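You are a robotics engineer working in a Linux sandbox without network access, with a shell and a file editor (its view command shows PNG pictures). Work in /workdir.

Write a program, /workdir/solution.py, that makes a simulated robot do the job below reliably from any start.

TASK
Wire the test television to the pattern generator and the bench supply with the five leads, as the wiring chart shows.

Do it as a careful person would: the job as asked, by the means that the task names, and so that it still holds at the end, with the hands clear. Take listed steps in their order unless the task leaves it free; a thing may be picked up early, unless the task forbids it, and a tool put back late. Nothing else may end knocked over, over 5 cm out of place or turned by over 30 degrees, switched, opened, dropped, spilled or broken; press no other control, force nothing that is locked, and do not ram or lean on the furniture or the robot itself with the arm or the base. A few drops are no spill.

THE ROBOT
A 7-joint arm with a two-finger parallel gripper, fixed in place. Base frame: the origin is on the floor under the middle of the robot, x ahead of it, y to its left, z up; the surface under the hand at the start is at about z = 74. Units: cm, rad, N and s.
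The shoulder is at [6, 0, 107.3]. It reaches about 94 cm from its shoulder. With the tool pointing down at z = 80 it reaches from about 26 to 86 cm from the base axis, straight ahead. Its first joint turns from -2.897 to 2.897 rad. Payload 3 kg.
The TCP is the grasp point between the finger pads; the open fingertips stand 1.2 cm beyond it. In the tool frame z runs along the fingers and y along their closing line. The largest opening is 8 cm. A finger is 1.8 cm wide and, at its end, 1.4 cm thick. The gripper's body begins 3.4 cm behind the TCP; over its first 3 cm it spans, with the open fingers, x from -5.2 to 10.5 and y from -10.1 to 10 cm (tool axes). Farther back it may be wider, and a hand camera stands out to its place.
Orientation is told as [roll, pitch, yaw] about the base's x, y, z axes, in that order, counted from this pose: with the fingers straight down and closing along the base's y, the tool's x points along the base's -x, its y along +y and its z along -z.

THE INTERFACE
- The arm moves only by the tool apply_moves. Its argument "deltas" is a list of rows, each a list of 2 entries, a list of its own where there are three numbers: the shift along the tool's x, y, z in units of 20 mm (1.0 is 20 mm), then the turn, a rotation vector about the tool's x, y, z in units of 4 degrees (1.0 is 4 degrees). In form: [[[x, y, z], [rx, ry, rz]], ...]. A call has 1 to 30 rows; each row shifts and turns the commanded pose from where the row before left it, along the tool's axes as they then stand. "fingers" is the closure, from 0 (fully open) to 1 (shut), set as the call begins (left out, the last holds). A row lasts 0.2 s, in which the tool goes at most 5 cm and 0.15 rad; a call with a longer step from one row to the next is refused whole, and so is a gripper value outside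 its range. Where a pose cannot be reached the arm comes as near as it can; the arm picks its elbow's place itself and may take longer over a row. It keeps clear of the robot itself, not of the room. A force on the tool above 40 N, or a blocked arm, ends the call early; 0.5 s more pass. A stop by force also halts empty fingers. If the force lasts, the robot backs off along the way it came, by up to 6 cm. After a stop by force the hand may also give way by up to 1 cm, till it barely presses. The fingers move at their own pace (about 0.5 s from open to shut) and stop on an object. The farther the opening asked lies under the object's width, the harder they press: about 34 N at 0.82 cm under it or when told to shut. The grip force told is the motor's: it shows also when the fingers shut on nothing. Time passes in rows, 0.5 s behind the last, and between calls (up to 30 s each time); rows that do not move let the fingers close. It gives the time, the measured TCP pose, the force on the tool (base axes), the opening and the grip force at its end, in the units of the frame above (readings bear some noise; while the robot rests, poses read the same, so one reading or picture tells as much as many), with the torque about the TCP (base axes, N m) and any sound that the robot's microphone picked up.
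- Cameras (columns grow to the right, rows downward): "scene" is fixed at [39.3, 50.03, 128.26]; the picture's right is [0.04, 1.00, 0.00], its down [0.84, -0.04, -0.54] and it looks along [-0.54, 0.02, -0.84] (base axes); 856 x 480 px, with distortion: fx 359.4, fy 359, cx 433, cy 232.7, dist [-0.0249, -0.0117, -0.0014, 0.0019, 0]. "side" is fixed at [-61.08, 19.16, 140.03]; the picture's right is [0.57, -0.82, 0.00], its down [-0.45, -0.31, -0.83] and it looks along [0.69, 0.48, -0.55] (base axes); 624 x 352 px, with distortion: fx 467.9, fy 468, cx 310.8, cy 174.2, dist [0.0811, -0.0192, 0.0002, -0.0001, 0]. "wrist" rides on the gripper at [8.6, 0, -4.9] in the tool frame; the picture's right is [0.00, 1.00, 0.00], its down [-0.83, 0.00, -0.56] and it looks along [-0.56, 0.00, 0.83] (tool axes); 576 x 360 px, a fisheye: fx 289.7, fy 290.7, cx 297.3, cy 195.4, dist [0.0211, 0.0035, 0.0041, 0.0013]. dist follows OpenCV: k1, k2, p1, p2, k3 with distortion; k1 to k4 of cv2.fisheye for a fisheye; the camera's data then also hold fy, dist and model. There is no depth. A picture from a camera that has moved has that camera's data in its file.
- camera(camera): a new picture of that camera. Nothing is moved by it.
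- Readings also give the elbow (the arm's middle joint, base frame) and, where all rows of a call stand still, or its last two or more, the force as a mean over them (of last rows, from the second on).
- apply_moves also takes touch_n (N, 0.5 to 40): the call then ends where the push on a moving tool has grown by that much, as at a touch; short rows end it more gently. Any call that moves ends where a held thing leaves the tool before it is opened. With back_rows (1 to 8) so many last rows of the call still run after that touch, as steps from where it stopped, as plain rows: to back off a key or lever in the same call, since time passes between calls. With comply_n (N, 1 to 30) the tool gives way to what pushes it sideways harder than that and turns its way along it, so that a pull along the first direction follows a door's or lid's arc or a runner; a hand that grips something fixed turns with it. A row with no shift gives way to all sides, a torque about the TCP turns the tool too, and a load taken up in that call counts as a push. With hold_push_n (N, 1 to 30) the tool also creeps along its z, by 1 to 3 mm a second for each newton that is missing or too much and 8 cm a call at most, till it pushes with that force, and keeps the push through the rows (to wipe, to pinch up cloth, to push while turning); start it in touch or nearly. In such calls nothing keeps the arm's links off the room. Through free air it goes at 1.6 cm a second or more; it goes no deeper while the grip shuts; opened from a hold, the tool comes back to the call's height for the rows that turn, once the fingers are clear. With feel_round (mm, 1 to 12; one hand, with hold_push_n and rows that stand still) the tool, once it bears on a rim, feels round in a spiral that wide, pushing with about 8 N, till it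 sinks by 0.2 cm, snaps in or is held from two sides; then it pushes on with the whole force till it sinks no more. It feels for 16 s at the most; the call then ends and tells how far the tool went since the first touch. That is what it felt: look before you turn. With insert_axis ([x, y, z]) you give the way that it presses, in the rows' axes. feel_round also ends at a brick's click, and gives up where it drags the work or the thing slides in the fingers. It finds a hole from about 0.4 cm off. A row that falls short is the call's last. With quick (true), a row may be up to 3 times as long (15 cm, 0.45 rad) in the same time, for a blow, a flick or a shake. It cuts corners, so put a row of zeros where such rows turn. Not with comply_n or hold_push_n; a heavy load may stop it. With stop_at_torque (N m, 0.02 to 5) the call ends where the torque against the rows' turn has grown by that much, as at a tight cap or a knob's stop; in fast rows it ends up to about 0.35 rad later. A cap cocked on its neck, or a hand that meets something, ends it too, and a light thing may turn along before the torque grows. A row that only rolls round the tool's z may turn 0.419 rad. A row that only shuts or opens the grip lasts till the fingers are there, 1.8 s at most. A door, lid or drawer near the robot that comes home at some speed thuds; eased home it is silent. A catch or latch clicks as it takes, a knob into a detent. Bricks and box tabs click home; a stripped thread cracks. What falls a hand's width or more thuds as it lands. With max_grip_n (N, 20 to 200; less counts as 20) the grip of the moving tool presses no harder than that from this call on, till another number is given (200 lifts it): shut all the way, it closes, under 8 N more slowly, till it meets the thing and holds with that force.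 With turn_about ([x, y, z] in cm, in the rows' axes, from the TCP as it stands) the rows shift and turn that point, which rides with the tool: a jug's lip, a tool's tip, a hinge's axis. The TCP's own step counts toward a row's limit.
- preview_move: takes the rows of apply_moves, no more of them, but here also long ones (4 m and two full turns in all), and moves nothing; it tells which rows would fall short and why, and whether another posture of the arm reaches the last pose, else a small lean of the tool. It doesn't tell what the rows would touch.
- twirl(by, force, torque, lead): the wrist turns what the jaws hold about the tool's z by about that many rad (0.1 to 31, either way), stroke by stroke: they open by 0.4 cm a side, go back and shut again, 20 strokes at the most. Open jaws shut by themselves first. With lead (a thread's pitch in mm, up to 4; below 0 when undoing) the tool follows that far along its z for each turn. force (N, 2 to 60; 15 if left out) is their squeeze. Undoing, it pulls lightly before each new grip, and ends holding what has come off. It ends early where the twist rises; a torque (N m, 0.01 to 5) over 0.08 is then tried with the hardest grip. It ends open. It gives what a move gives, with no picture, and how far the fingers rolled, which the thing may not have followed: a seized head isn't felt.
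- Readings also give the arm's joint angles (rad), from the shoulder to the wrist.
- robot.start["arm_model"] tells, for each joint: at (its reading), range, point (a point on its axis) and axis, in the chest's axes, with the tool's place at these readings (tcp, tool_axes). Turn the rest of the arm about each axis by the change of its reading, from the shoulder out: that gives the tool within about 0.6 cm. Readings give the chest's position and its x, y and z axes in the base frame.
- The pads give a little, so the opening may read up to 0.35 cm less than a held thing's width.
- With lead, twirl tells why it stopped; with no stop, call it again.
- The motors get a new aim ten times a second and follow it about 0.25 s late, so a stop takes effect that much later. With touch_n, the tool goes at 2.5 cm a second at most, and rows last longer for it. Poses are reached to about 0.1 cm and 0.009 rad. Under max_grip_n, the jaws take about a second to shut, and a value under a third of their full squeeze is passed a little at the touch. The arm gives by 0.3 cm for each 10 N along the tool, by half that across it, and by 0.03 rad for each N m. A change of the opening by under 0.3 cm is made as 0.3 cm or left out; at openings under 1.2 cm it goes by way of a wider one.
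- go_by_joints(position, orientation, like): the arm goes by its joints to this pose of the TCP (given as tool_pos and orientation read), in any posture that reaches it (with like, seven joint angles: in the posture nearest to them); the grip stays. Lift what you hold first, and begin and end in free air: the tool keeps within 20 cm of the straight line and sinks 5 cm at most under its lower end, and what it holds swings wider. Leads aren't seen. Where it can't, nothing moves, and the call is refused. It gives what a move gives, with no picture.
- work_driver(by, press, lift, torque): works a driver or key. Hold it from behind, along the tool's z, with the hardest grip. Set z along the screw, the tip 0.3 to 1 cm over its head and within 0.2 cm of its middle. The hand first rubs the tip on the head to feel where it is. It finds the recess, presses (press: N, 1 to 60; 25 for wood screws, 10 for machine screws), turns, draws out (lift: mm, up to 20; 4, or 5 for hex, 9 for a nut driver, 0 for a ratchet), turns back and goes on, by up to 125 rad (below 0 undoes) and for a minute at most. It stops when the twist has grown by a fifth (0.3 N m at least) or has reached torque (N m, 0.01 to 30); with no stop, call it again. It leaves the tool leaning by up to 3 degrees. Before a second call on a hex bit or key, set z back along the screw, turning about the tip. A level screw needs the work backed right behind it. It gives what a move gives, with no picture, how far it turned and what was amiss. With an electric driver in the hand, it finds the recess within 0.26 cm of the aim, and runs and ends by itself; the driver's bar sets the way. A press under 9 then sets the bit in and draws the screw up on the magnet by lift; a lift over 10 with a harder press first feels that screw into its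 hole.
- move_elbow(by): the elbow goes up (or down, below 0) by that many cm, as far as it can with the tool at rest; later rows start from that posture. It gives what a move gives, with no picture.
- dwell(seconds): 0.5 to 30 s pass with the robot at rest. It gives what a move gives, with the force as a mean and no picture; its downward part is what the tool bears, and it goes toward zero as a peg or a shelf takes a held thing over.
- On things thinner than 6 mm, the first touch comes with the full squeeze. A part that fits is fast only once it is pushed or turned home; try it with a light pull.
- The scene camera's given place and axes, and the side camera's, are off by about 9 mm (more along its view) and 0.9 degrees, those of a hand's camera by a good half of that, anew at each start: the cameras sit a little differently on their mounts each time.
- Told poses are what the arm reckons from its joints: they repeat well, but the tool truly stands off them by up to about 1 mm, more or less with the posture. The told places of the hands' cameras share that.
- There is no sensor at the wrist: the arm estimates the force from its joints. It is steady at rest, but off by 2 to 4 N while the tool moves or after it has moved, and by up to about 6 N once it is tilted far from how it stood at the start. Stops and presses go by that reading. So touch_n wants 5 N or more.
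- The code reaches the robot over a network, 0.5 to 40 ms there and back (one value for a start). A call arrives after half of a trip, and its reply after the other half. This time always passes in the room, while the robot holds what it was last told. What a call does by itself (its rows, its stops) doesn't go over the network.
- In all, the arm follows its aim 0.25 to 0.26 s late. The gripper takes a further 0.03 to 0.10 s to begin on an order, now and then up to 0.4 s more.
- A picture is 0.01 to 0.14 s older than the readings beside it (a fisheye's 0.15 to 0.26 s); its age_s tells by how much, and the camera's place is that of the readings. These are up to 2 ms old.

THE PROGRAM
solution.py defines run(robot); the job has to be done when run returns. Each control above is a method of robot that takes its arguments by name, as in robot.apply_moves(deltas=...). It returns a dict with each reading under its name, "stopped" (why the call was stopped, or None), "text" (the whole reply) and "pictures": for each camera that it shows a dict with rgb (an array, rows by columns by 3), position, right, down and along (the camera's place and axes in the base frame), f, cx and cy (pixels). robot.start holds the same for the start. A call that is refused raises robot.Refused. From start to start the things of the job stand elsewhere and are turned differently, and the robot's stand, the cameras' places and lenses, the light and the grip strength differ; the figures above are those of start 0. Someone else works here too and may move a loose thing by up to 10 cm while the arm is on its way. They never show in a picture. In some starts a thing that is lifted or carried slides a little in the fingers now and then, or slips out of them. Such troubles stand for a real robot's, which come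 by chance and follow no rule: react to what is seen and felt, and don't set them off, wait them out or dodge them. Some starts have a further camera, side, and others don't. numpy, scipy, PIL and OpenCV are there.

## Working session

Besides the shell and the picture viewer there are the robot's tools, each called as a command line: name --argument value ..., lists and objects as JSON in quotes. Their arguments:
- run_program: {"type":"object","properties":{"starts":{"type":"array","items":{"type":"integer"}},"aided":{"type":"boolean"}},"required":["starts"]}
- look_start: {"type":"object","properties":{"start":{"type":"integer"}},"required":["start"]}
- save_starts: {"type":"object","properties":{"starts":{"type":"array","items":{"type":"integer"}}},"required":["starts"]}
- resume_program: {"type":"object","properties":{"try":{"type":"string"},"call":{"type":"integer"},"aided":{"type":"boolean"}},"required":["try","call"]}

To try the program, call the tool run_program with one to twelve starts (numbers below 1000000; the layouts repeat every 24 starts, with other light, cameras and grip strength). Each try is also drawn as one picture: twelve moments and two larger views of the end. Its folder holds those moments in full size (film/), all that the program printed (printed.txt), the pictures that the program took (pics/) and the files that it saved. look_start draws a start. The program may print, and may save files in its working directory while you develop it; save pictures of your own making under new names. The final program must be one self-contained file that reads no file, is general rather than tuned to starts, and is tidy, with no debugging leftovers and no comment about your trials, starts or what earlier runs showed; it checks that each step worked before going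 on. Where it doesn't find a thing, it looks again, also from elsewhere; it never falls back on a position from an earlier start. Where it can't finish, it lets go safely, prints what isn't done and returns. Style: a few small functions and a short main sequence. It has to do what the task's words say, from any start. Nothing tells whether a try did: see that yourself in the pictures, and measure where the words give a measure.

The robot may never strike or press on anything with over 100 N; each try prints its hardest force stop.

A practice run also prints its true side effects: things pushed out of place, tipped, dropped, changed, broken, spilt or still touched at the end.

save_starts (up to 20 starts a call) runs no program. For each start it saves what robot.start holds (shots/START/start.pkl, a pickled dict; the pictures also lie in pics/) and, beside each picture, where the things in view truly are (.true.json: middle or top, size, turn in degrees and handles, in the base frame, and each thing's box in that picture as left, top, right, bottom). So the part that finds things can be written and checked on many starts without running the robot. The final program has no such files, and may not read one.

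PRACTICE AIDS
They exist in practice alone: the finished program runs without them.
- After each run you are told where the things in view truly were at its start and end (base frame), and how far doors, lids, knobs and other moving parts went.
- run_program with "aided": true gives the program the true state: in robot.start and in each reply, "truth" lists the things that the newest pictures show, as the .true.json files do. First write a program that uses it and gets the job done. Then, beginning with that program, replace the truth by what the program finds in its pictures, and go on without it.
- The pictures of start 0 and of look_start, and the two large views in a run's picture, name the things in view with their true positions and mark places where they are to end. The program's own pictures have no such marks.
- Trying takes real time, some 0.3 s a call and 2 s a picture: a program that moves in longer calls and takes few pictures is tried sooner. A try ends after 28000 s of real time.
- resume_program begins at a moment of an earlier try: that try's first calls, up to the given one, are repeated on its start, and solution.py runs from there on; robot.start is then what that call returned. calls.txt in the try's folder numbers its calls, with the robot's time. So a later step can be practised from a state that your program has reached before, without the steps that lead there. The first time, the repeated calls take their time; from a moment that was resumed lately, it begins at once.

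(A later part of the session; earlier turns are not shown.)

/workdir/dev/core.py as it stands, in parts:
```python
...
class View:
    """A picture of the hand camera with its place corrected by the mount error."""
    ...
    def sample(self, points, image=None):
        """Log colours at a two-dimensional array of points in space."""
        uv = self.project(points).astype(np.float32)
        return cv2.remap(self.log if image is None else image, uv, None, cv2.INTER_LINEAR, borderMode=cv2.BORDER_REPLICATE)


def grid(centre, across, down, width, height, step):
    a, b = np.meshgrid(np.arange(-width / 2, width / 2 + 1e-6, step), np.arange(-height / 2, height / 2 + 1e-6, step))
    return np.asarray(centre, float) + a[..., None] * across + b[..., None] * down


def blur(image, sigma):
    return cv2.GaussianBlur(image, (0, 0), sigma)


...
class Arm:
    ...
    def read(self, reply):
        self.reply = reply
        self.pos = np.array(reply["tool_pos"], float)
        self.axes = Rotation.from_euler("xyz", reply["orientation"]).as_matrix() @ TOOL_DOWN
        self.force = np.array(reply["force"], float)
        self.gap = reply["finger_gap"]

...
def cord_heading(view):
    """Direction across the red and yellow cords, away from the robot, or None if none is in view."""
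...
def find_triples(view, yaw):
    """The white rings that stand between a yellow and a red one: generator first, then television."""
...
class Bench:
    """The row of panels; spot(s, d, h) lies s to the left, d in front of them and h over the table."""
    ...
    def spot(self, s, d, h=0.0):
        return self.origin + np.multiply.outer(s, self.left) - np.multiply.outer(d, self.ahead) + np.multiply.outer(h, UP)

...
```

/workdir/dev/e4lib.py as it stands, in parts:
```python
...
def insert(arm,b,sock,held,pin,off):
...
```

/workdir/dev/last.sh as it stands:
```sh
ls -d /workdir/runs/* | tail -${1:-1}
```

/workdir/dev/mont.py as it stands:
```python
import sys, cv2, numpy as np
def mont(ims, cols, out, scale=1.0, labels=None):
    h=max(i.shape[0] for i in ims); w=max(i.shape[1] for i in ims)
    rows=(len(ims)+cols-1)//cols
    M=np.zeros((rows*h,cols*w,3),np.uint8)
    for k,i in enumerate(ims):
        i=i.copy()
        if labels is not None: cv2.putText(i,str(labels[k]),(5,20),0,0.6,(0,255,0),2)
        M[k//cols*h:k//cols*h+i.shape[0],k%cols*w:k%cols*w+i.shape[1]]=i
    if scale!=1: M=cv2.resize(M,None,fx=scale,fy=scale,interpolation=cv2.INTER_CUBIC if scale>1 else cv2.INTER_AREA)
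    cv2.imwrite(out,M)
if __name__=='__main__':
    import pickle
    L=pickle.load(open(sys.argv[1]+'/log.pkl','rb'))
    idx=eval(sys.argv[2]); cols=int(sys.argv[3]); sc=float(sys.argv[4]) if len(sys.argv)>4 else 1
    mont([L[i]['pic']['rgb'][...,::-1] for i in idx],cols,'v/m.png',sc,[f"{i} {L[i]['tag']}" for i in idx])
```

```bash
cd /workdir; cat $(sh dev/last.sh)/notes.txt; python3 - <<'EOF'
import pickle,glob,sys
sys.path.insert(0,'dev'); from mont import *
L=pickle.load(open(sorted(glob.glob('runs/*'))[-1]+'/log.pkl','rb'))
idx=[i for i,l in enumerate(L) if l['tag'] in('over','rake')]
mont([L[i]['pic']['rgb'][::-1,::-1,::-1] for i in idx],3,'v/m.png',1,[f"{i} {L[i]['tag']}" for i in idx])
EOF
```

```text
calib 45 0.19 [0.64 0.76 1.03] [-0.03 -0.14  0.02 -0.01]
blue [(array([18.53, 12.76,  0.6 ]), 0.0, 90), (array([-32.47,  12.34,   0.6 ]), -180.0, 90)]
down t 31.8 [-32.5   12.27   1.76] F [-0.1  0.2  1. ] gap 2.18 0.1 |  []
shut t 33.5 [-32.5   12.27   1.75] F [0.1 0.2 0.7] gap 1.15 42.7 |  []
up t 34.5 [-32.46  14.3    6.72] F [ 0.5  0.2 -1. ] gap 1.15 43.0 |  []
there t 36.5 [-28.    31.96   6.72] F [ 2.8 -0.8 -0.1] gap 1.15 43.0 |  []
white [(array([10.53,  9.35,  0.6 ]), -1.0, 90), (array([-39.97,   1.24,   0.6 ]), -169.0, 90)]
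down t 51.7 [10.28 10.47  1.62] F [ 0.2 -0.1  2.4] gap 4.7 0.0 |  []
shut t 53.4 [10.27 10.47  1.66] F [0.5 0.1 3.2] gap 1.15 42.9 |  []
up t 54.3 [10.36 12.49  6.59] F [-0.1  0.7 -0.2] gap 1.15 43.7 |  []
there t 56.4 [ 3.06 32.87  6.64] F [2.2 0.6 1.8] gap 1.15 43.1 |  []
black [(array([20.33,  4.06,  0.6 ]), -1.0, 90), (array([-30.27,   7.54,   0.7 ]), -177.0, 89)]
down t 71.8 [-30.46  10.54   1.61] F [-0.5  0.4  1.2] gap 7.99 0.0 |  []
shut t 73.7 [-30.48  10.55   1.61] F [-0.5  0.7  0.4] gap 2.0 42.8 |  []
up t 74.7 [-30.6   12.52   6.63] F [-0.3  0.   0.6] gap 2.0 43.0 |  []
there t 77.2 [-17.98  37.94   6.63] F [ 2.1 -1.1  1.1] gap 2.0 43.0 |  []
white [(array([ 3.12, 33.05,  0.7 ]), 34.0, 90), (array([-36.67,   1.84,   0.7 ]), -161.0, 90)]
above t 91.5 [-30.91   2.52   3.01] F [-0.5 -0.3  0.7] gap 0.0 33.0 |  []
down t 93.4 [-30.93   2.52   1.74] F [-0.8 -0.5  1.7] gap 0.0 32.9 | stopped in row 6: the force on the tool  []
raked t 96.1 [-30.94  11.89   1.86] F [0.9 0.3 1. ] gap 0.0 33.4 |  []
white [(array([ 2.62, 34.15,  0.7 ]), -147.0, 90), (array([-37.47,  11.24,   0.7 ]), -9.0, 90)]
black [(array([19.13,  4.16,  0.6 ]), -20.0, 90), (array([-17.38,  37.35,   0.6 ]), 135.0, 90)]
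above t 106.4 [14.16  3.64  3.1 ] F [-0.7 -0.4  0.7] gap 0.0 33.2 |  []
down t 108.1 [14.22  3.65  1.42] F [-1.5  1.2  0.6] gap 0.0 33.2 |  []
raked t 110.6 [14.17 12.12  1.45] F [-1.   2.2  0.4] gap 0.0 32.7 |  []
black [(array([19.53, 11.96,  0.6 ]), -5.0, 90), (array([-18.18,  38.45,   0.6 ]), 130.0, 90)]
down t 123.3 [19.09 11.87  2.59] F [-2.1  1.  22.2] gap 3.26 1.0 |  []
shut t 124.1 [19.02 11.67  2.63] F [-0.9  0.3  1.8] gap 2.7 0.0 | stopped in row 1: the force on the tool  []
up t 125.4 [19.24 12.03 11.52] F [ 1.9 -1.3 -0.7] gap 2.7 0.2 |  []
pre t 130.1 [11.    3.49  6.72] F [-0.5  1.5 -0.2] gap 2.7 0.1 |  []
touch t 132.4 [10.95  1.8   6.68] F [-2.3  2.9 -1. ] gap 2.7 0.0 |  []
short -0.24
feel t 142.0 [10.4   1.18  7.2 ] F [-1.9 -1.6  0. ] gap 2.7 0.0 | stopped in row 5: the force on the tool  []
short -0.86
open t 143.5 [10.41  1.18  7.19] F [-2.1 -1.8 -0.3] gap 3.59 0.0 |  []
black [(array([19.73, 11.76,  0.6 ]), -2.0, 90), (array([-18.18,  38.45,   0.6 ]), 128.0, 90)]
down t 157.8 [-17.92  38.09   1.53] F [ 0.4 -1.3  1.6] gap 3.29 0.1 |  []
shut t 159.3 [-17.93  38.09   1.53] F [ 0.1 -1.4  1.4] gap 2.0 43.4 |  []
up t 160.9 [-17.91  38.13  11.47] F [ 1.7 -1.5  0.6] gap 2.0 42.5 |  []
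pre t 167.3 [-19.56   3.27   5.46] F [-0.8 -0.5  0.1] gap 2.0 43.4 |  []
touch t 168.6 [-19.57   2.98   5.35] F [-1.9 -0.8 -6.1] gap 2.0 42.5 | stopped in row 4: the force on the tool  []
short 0.97
feel t 172.7 [-19.58   2.14   5.18] F [-5.  -0.1 -0.5] gap 2.0 42.7 | stopped in row 5: it sank and bears agai ['heard: snap']
short 0.13
open t 174.2 [-19.57   2.07   5.1 ] F [-2.4 -0.2  0.1] gap 2.89 0.1 |  []
black [(array([19.93, 11.66,  0.6 ]), -5.0, 90), (array([-19.57,   1.55,   4.4 ]), -90.0, 94)]
```

View /workdir/v/m.png

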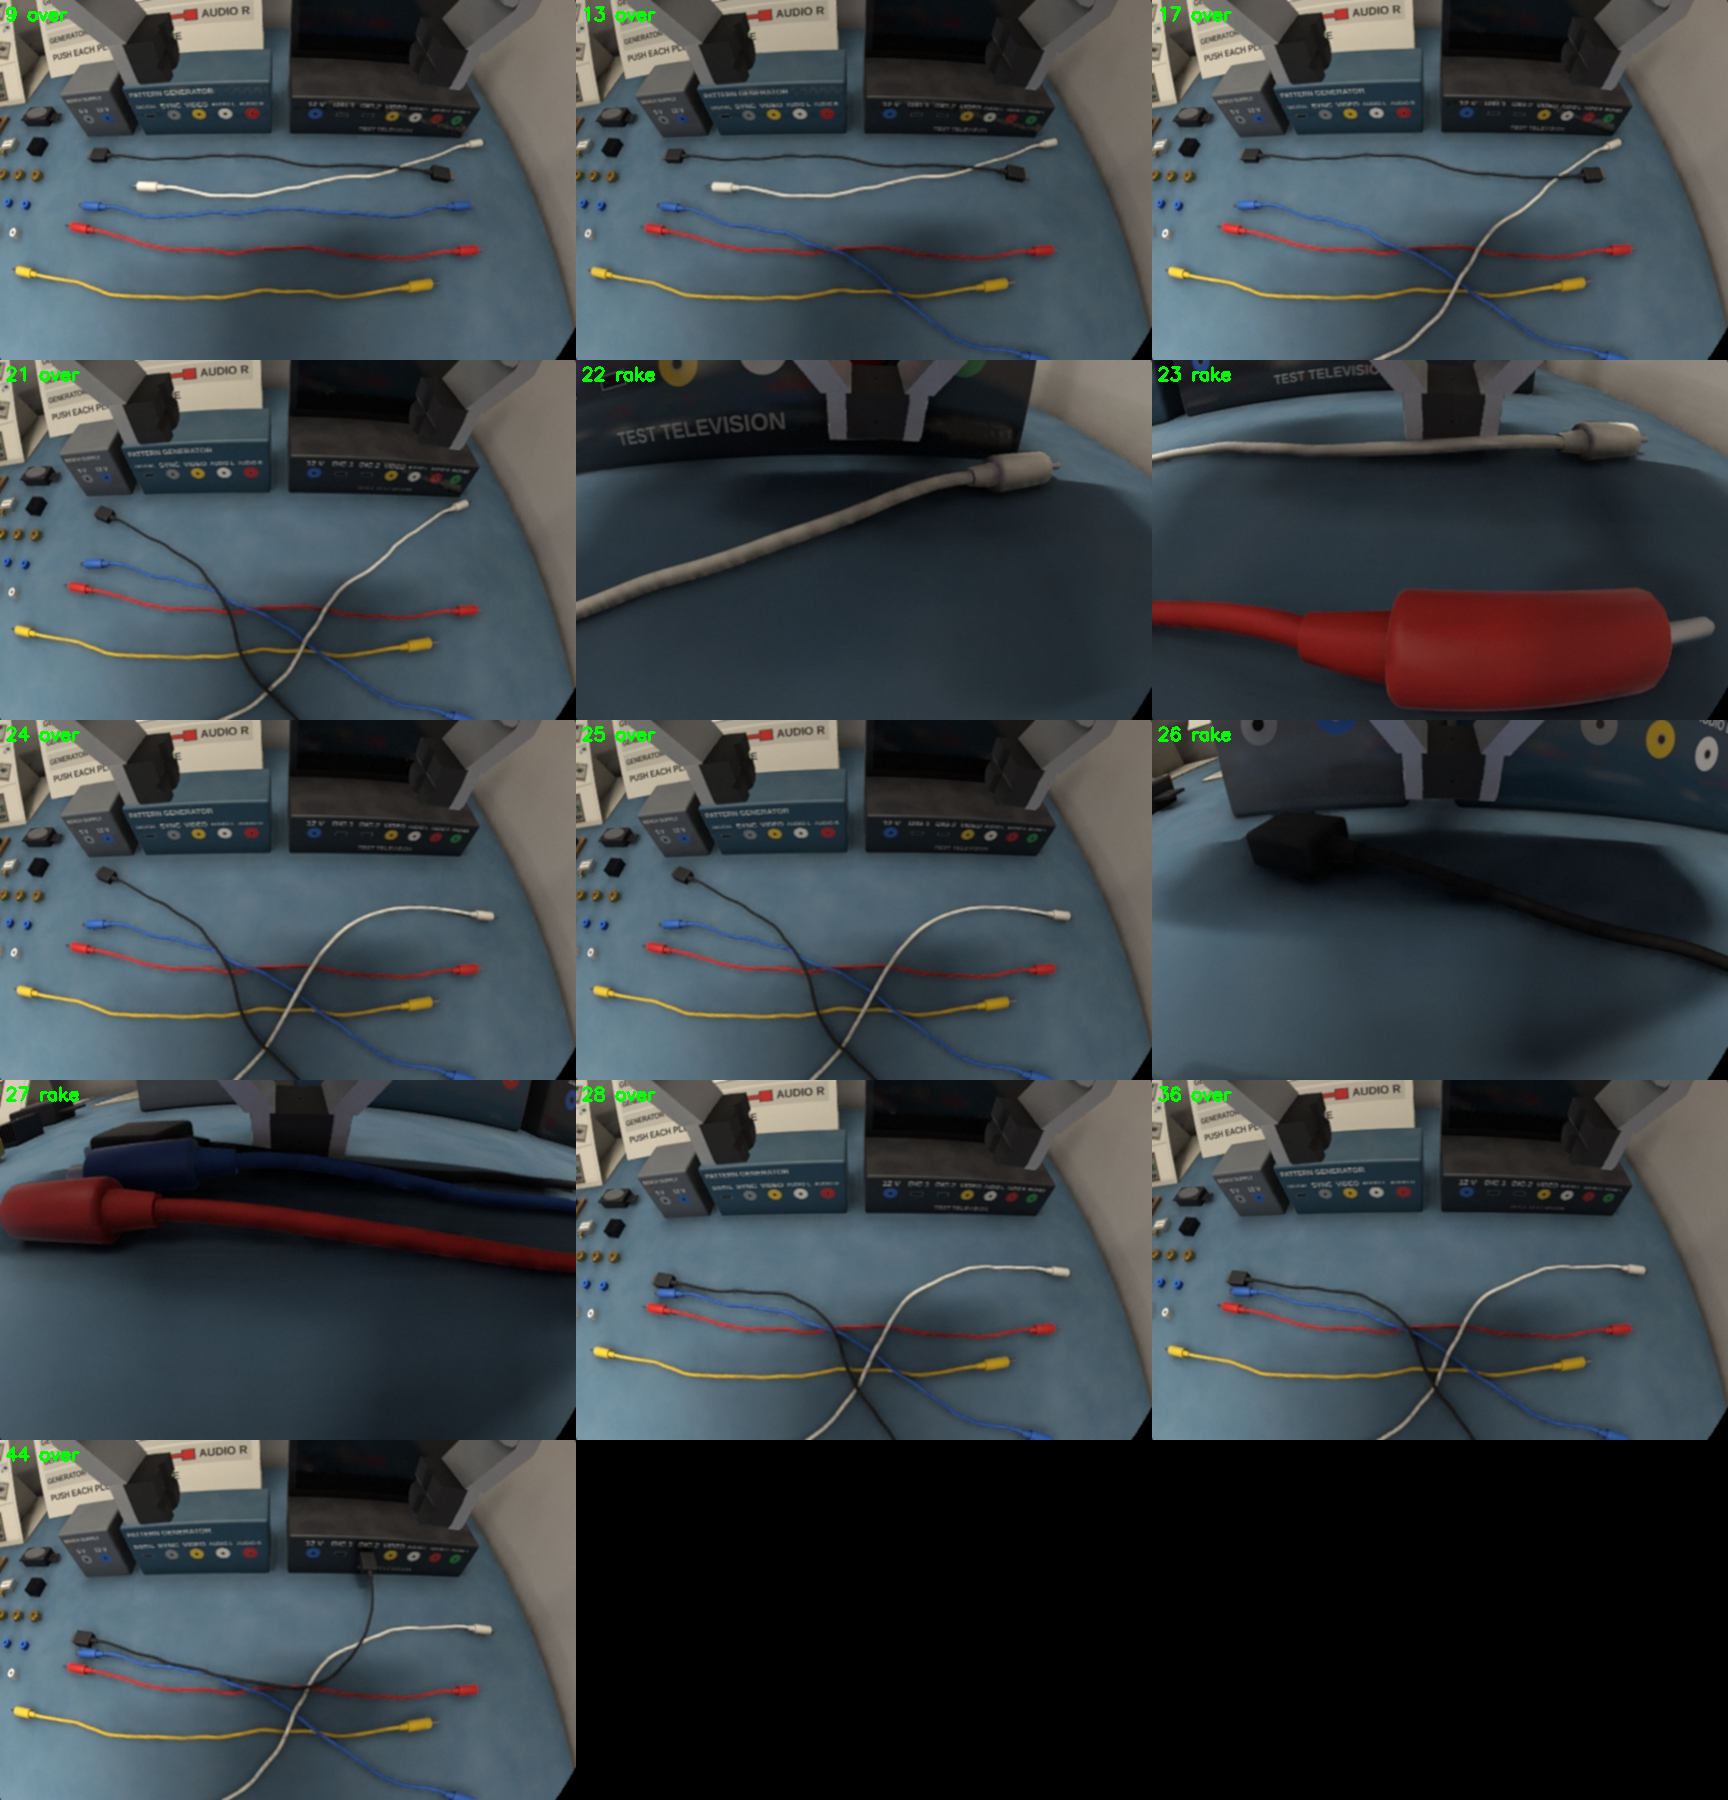

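```bash
cd /workdir
cat > dev/see.py <<'EOF'


LEADS = ("blue", "black", "yellow", "white", "red")


def colour_maps(log, step):
    """For each lead, how much every pixel of a top view has its colour rather than the mat's (0 to 1)."""
    small = cv2.resize(log, None, fx=step / 0.4, fy=step / 0.4, interpolation=cv2.INTER_AREA)
    ground = cv2.medianBlur(np.uint8(np.clip(small * 45, 0, 255)), 15).astype(np.float32) / 45 + 0.011
    r, g, b = np.moveaxis(log - cv2.resize(blur(ground, 1.5), log.shape[1::-1]), -1, 0)
    yellow = np.minimum((g - b - 0.3) / 0.6, (r - b) / 0.9)
    red = (r - g - 0.4 - 0.5 * np.maximum(g - b, 0)) / 0.5
    vivid = np.clip(blur(np.clip(np.maximum(red, yellow), 0, 1), 0.1 / step) * 4, 0, 1)
    maps = {"yellow": yellow, "red": red,
            "blue": np.minimum((b - g - 0.08) / 0.25, (b - r - 0.08) / 0.3),
            "white": np.minimum((b - 0.05) / 0.25, (r - 0.2) / 0.35) * (1 - vivid),
            "black": np.minimum((-g - 0.15) / 0.4, (r - b + 0.02) / 0.2) * (1 - vivid)}
    return {lead: np.clip(m, 0, 1) for lead, m in maps.items()}
EOF
cat > dev/t6.py <<'EOF'
import pickle,sys; sys.path.insert(0,'dev')
exec(open('dev/core.py').read()+open('dev/see.py').read())
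from mont import mont
COL=dict(blue=(255,80,0),black=(0,200,0),yellow=(0,255,255),white=(255,255,255),red=(0,0,255))
def paint(M): return np.clip(sum(M[k][...,None]*np.float32(COL[k]) for k in M),0,255).astype(np.uint8)
if __name__=='__main__':
  ims=[]
  for i in (5,7,12,15,16,18,20,8,21,2):
    s=pickle.load(open(f'shots/{i}/start.pkl','rb')); v=View(s['pictures']['wrist'],np.zeros(6))
    y=np.round(cord_heading(v)/(np.pi/4))*np.pi/4
    g,t=find_triples(v,y); b=Bench(dict(generator=g),y)
    P=grid(b.spot(-8,18,0.4),-b.left,-b.ahead,94,36,0.1)
    M=colour_maps(v.sample(P),0.1)
    ims+= [v.sample(P,v.picture['rgb'])[...,::-1],paint(M)] if i in (5,21) else [paint(M)]
  mont(ims,2,'v/m.png',0.9)
EOF
python3 dev/t6.py
```

```text
(no output)
```

View /workdir/v/m.png

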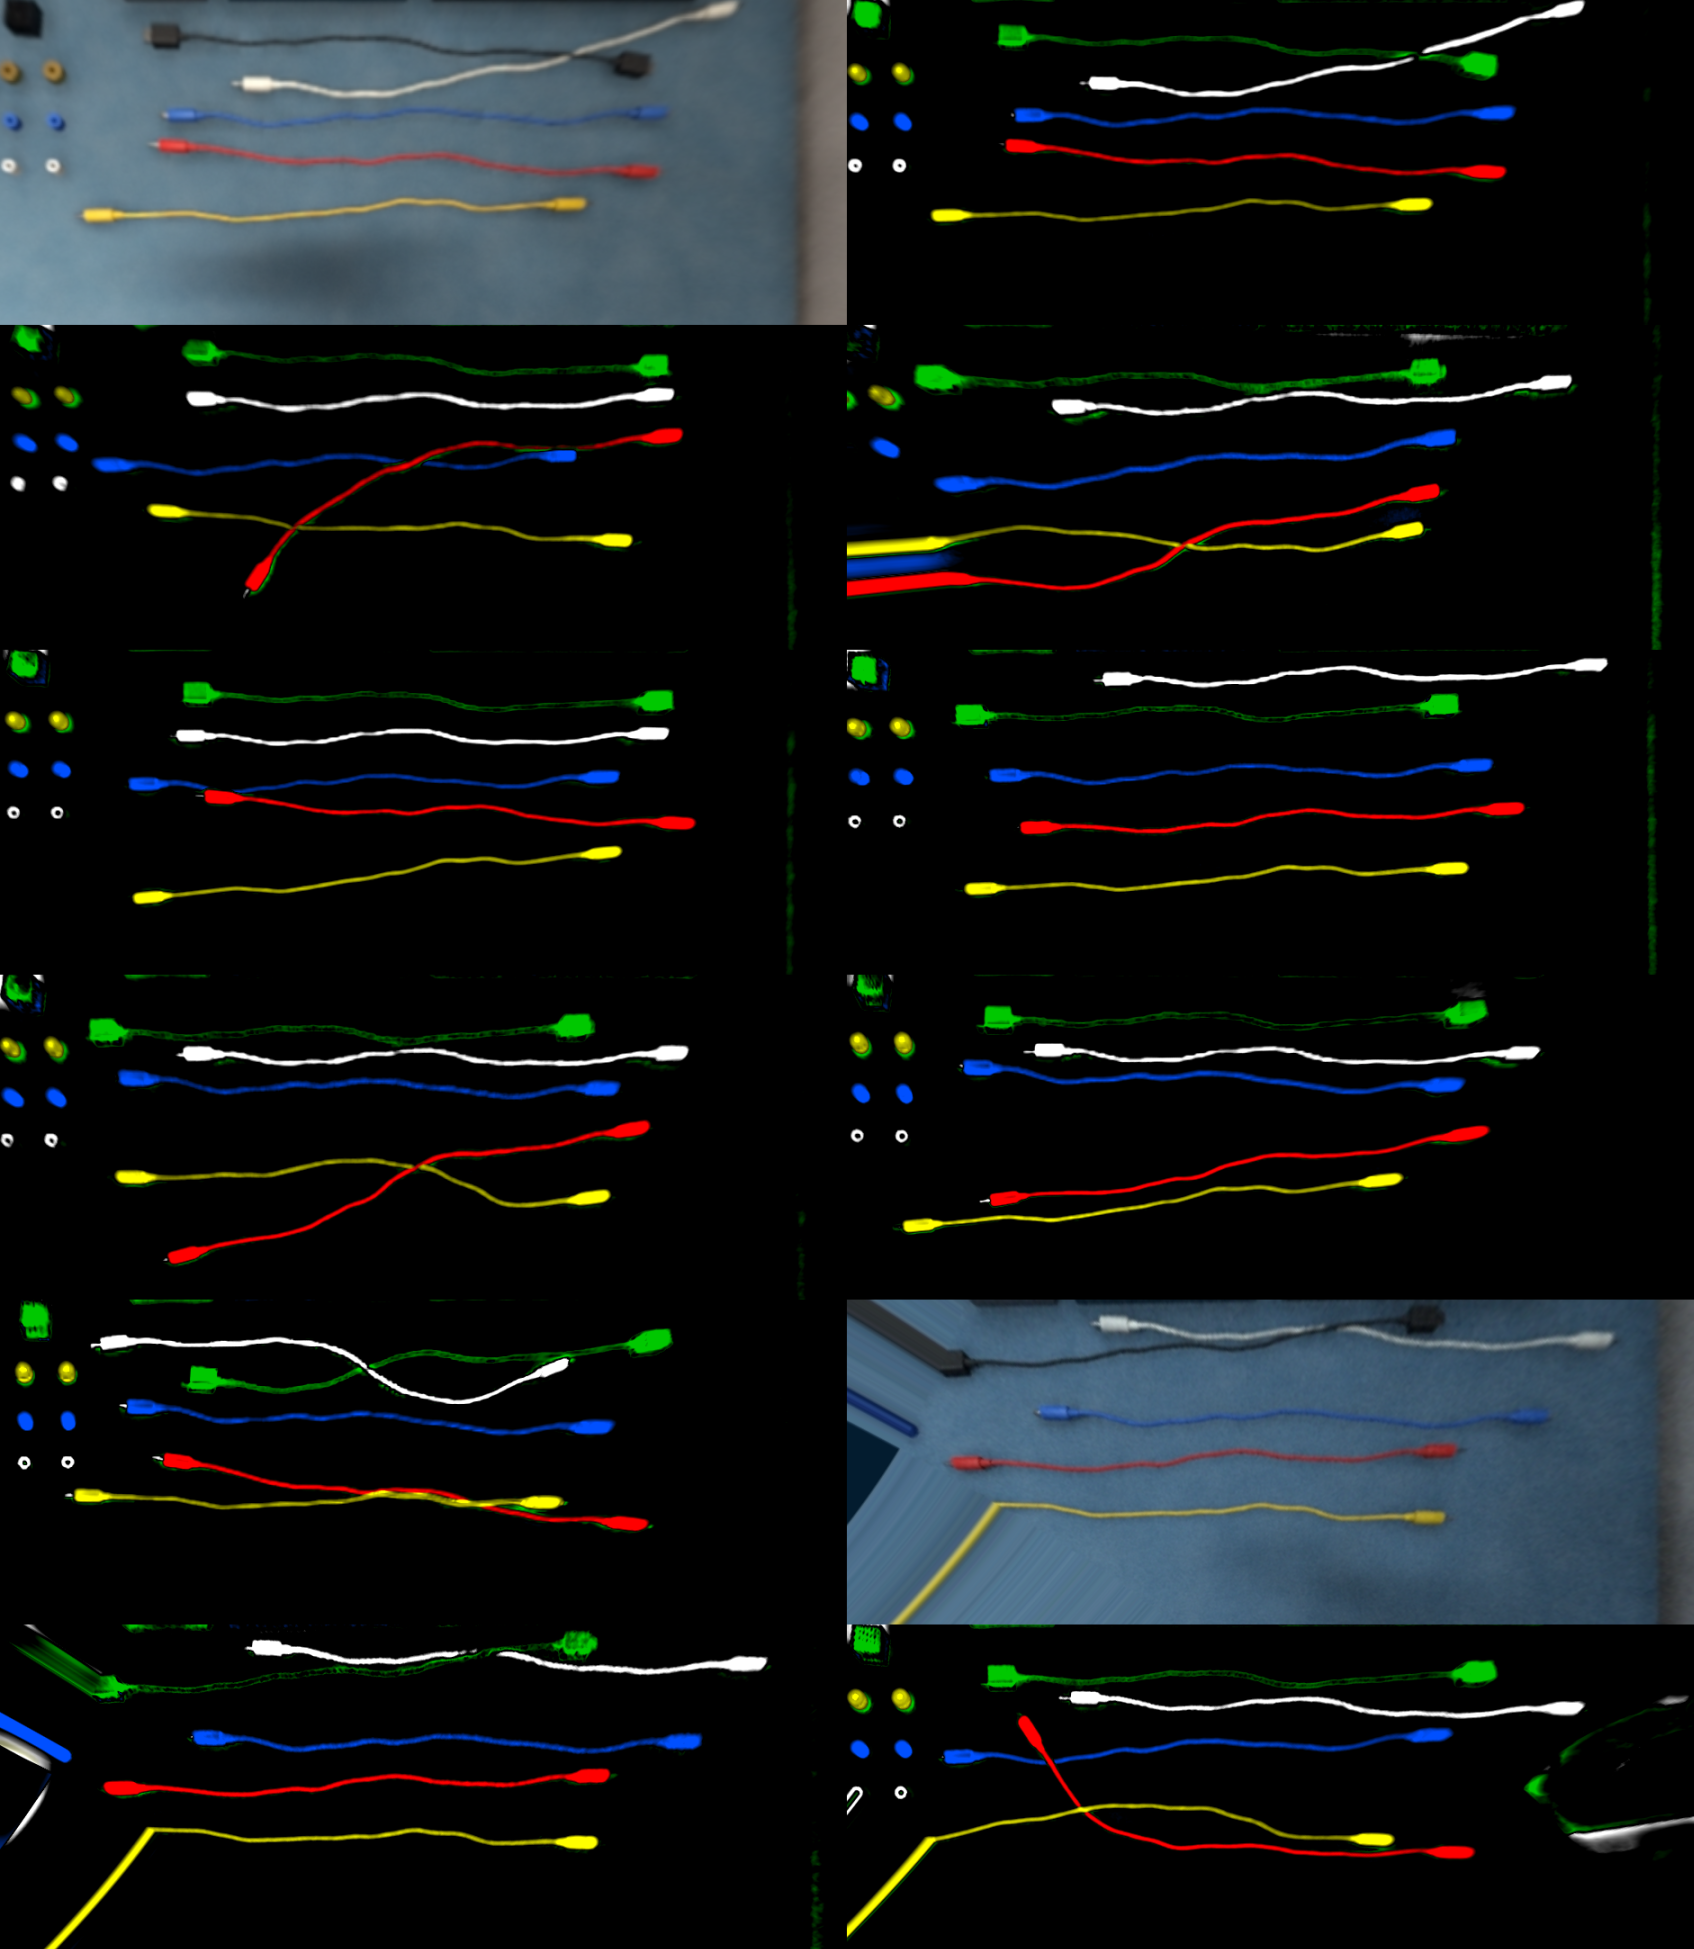

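```bash
cd /workdir && ls dev runs | head -80
```

```text
dev:
base.py
cam.py
core.py
dbg.py
e1.py
e2.py
e3.py
e4.py
e4lib.py
e5.py
last.sh
mont.py
see.py
t1.py
t2.py
t3.py
t4.py
t5.py
t6.py

runs:
003_start5
004_start5
005_start0
005_start1
005_start22
005_start5
006_start5
007_start5
```

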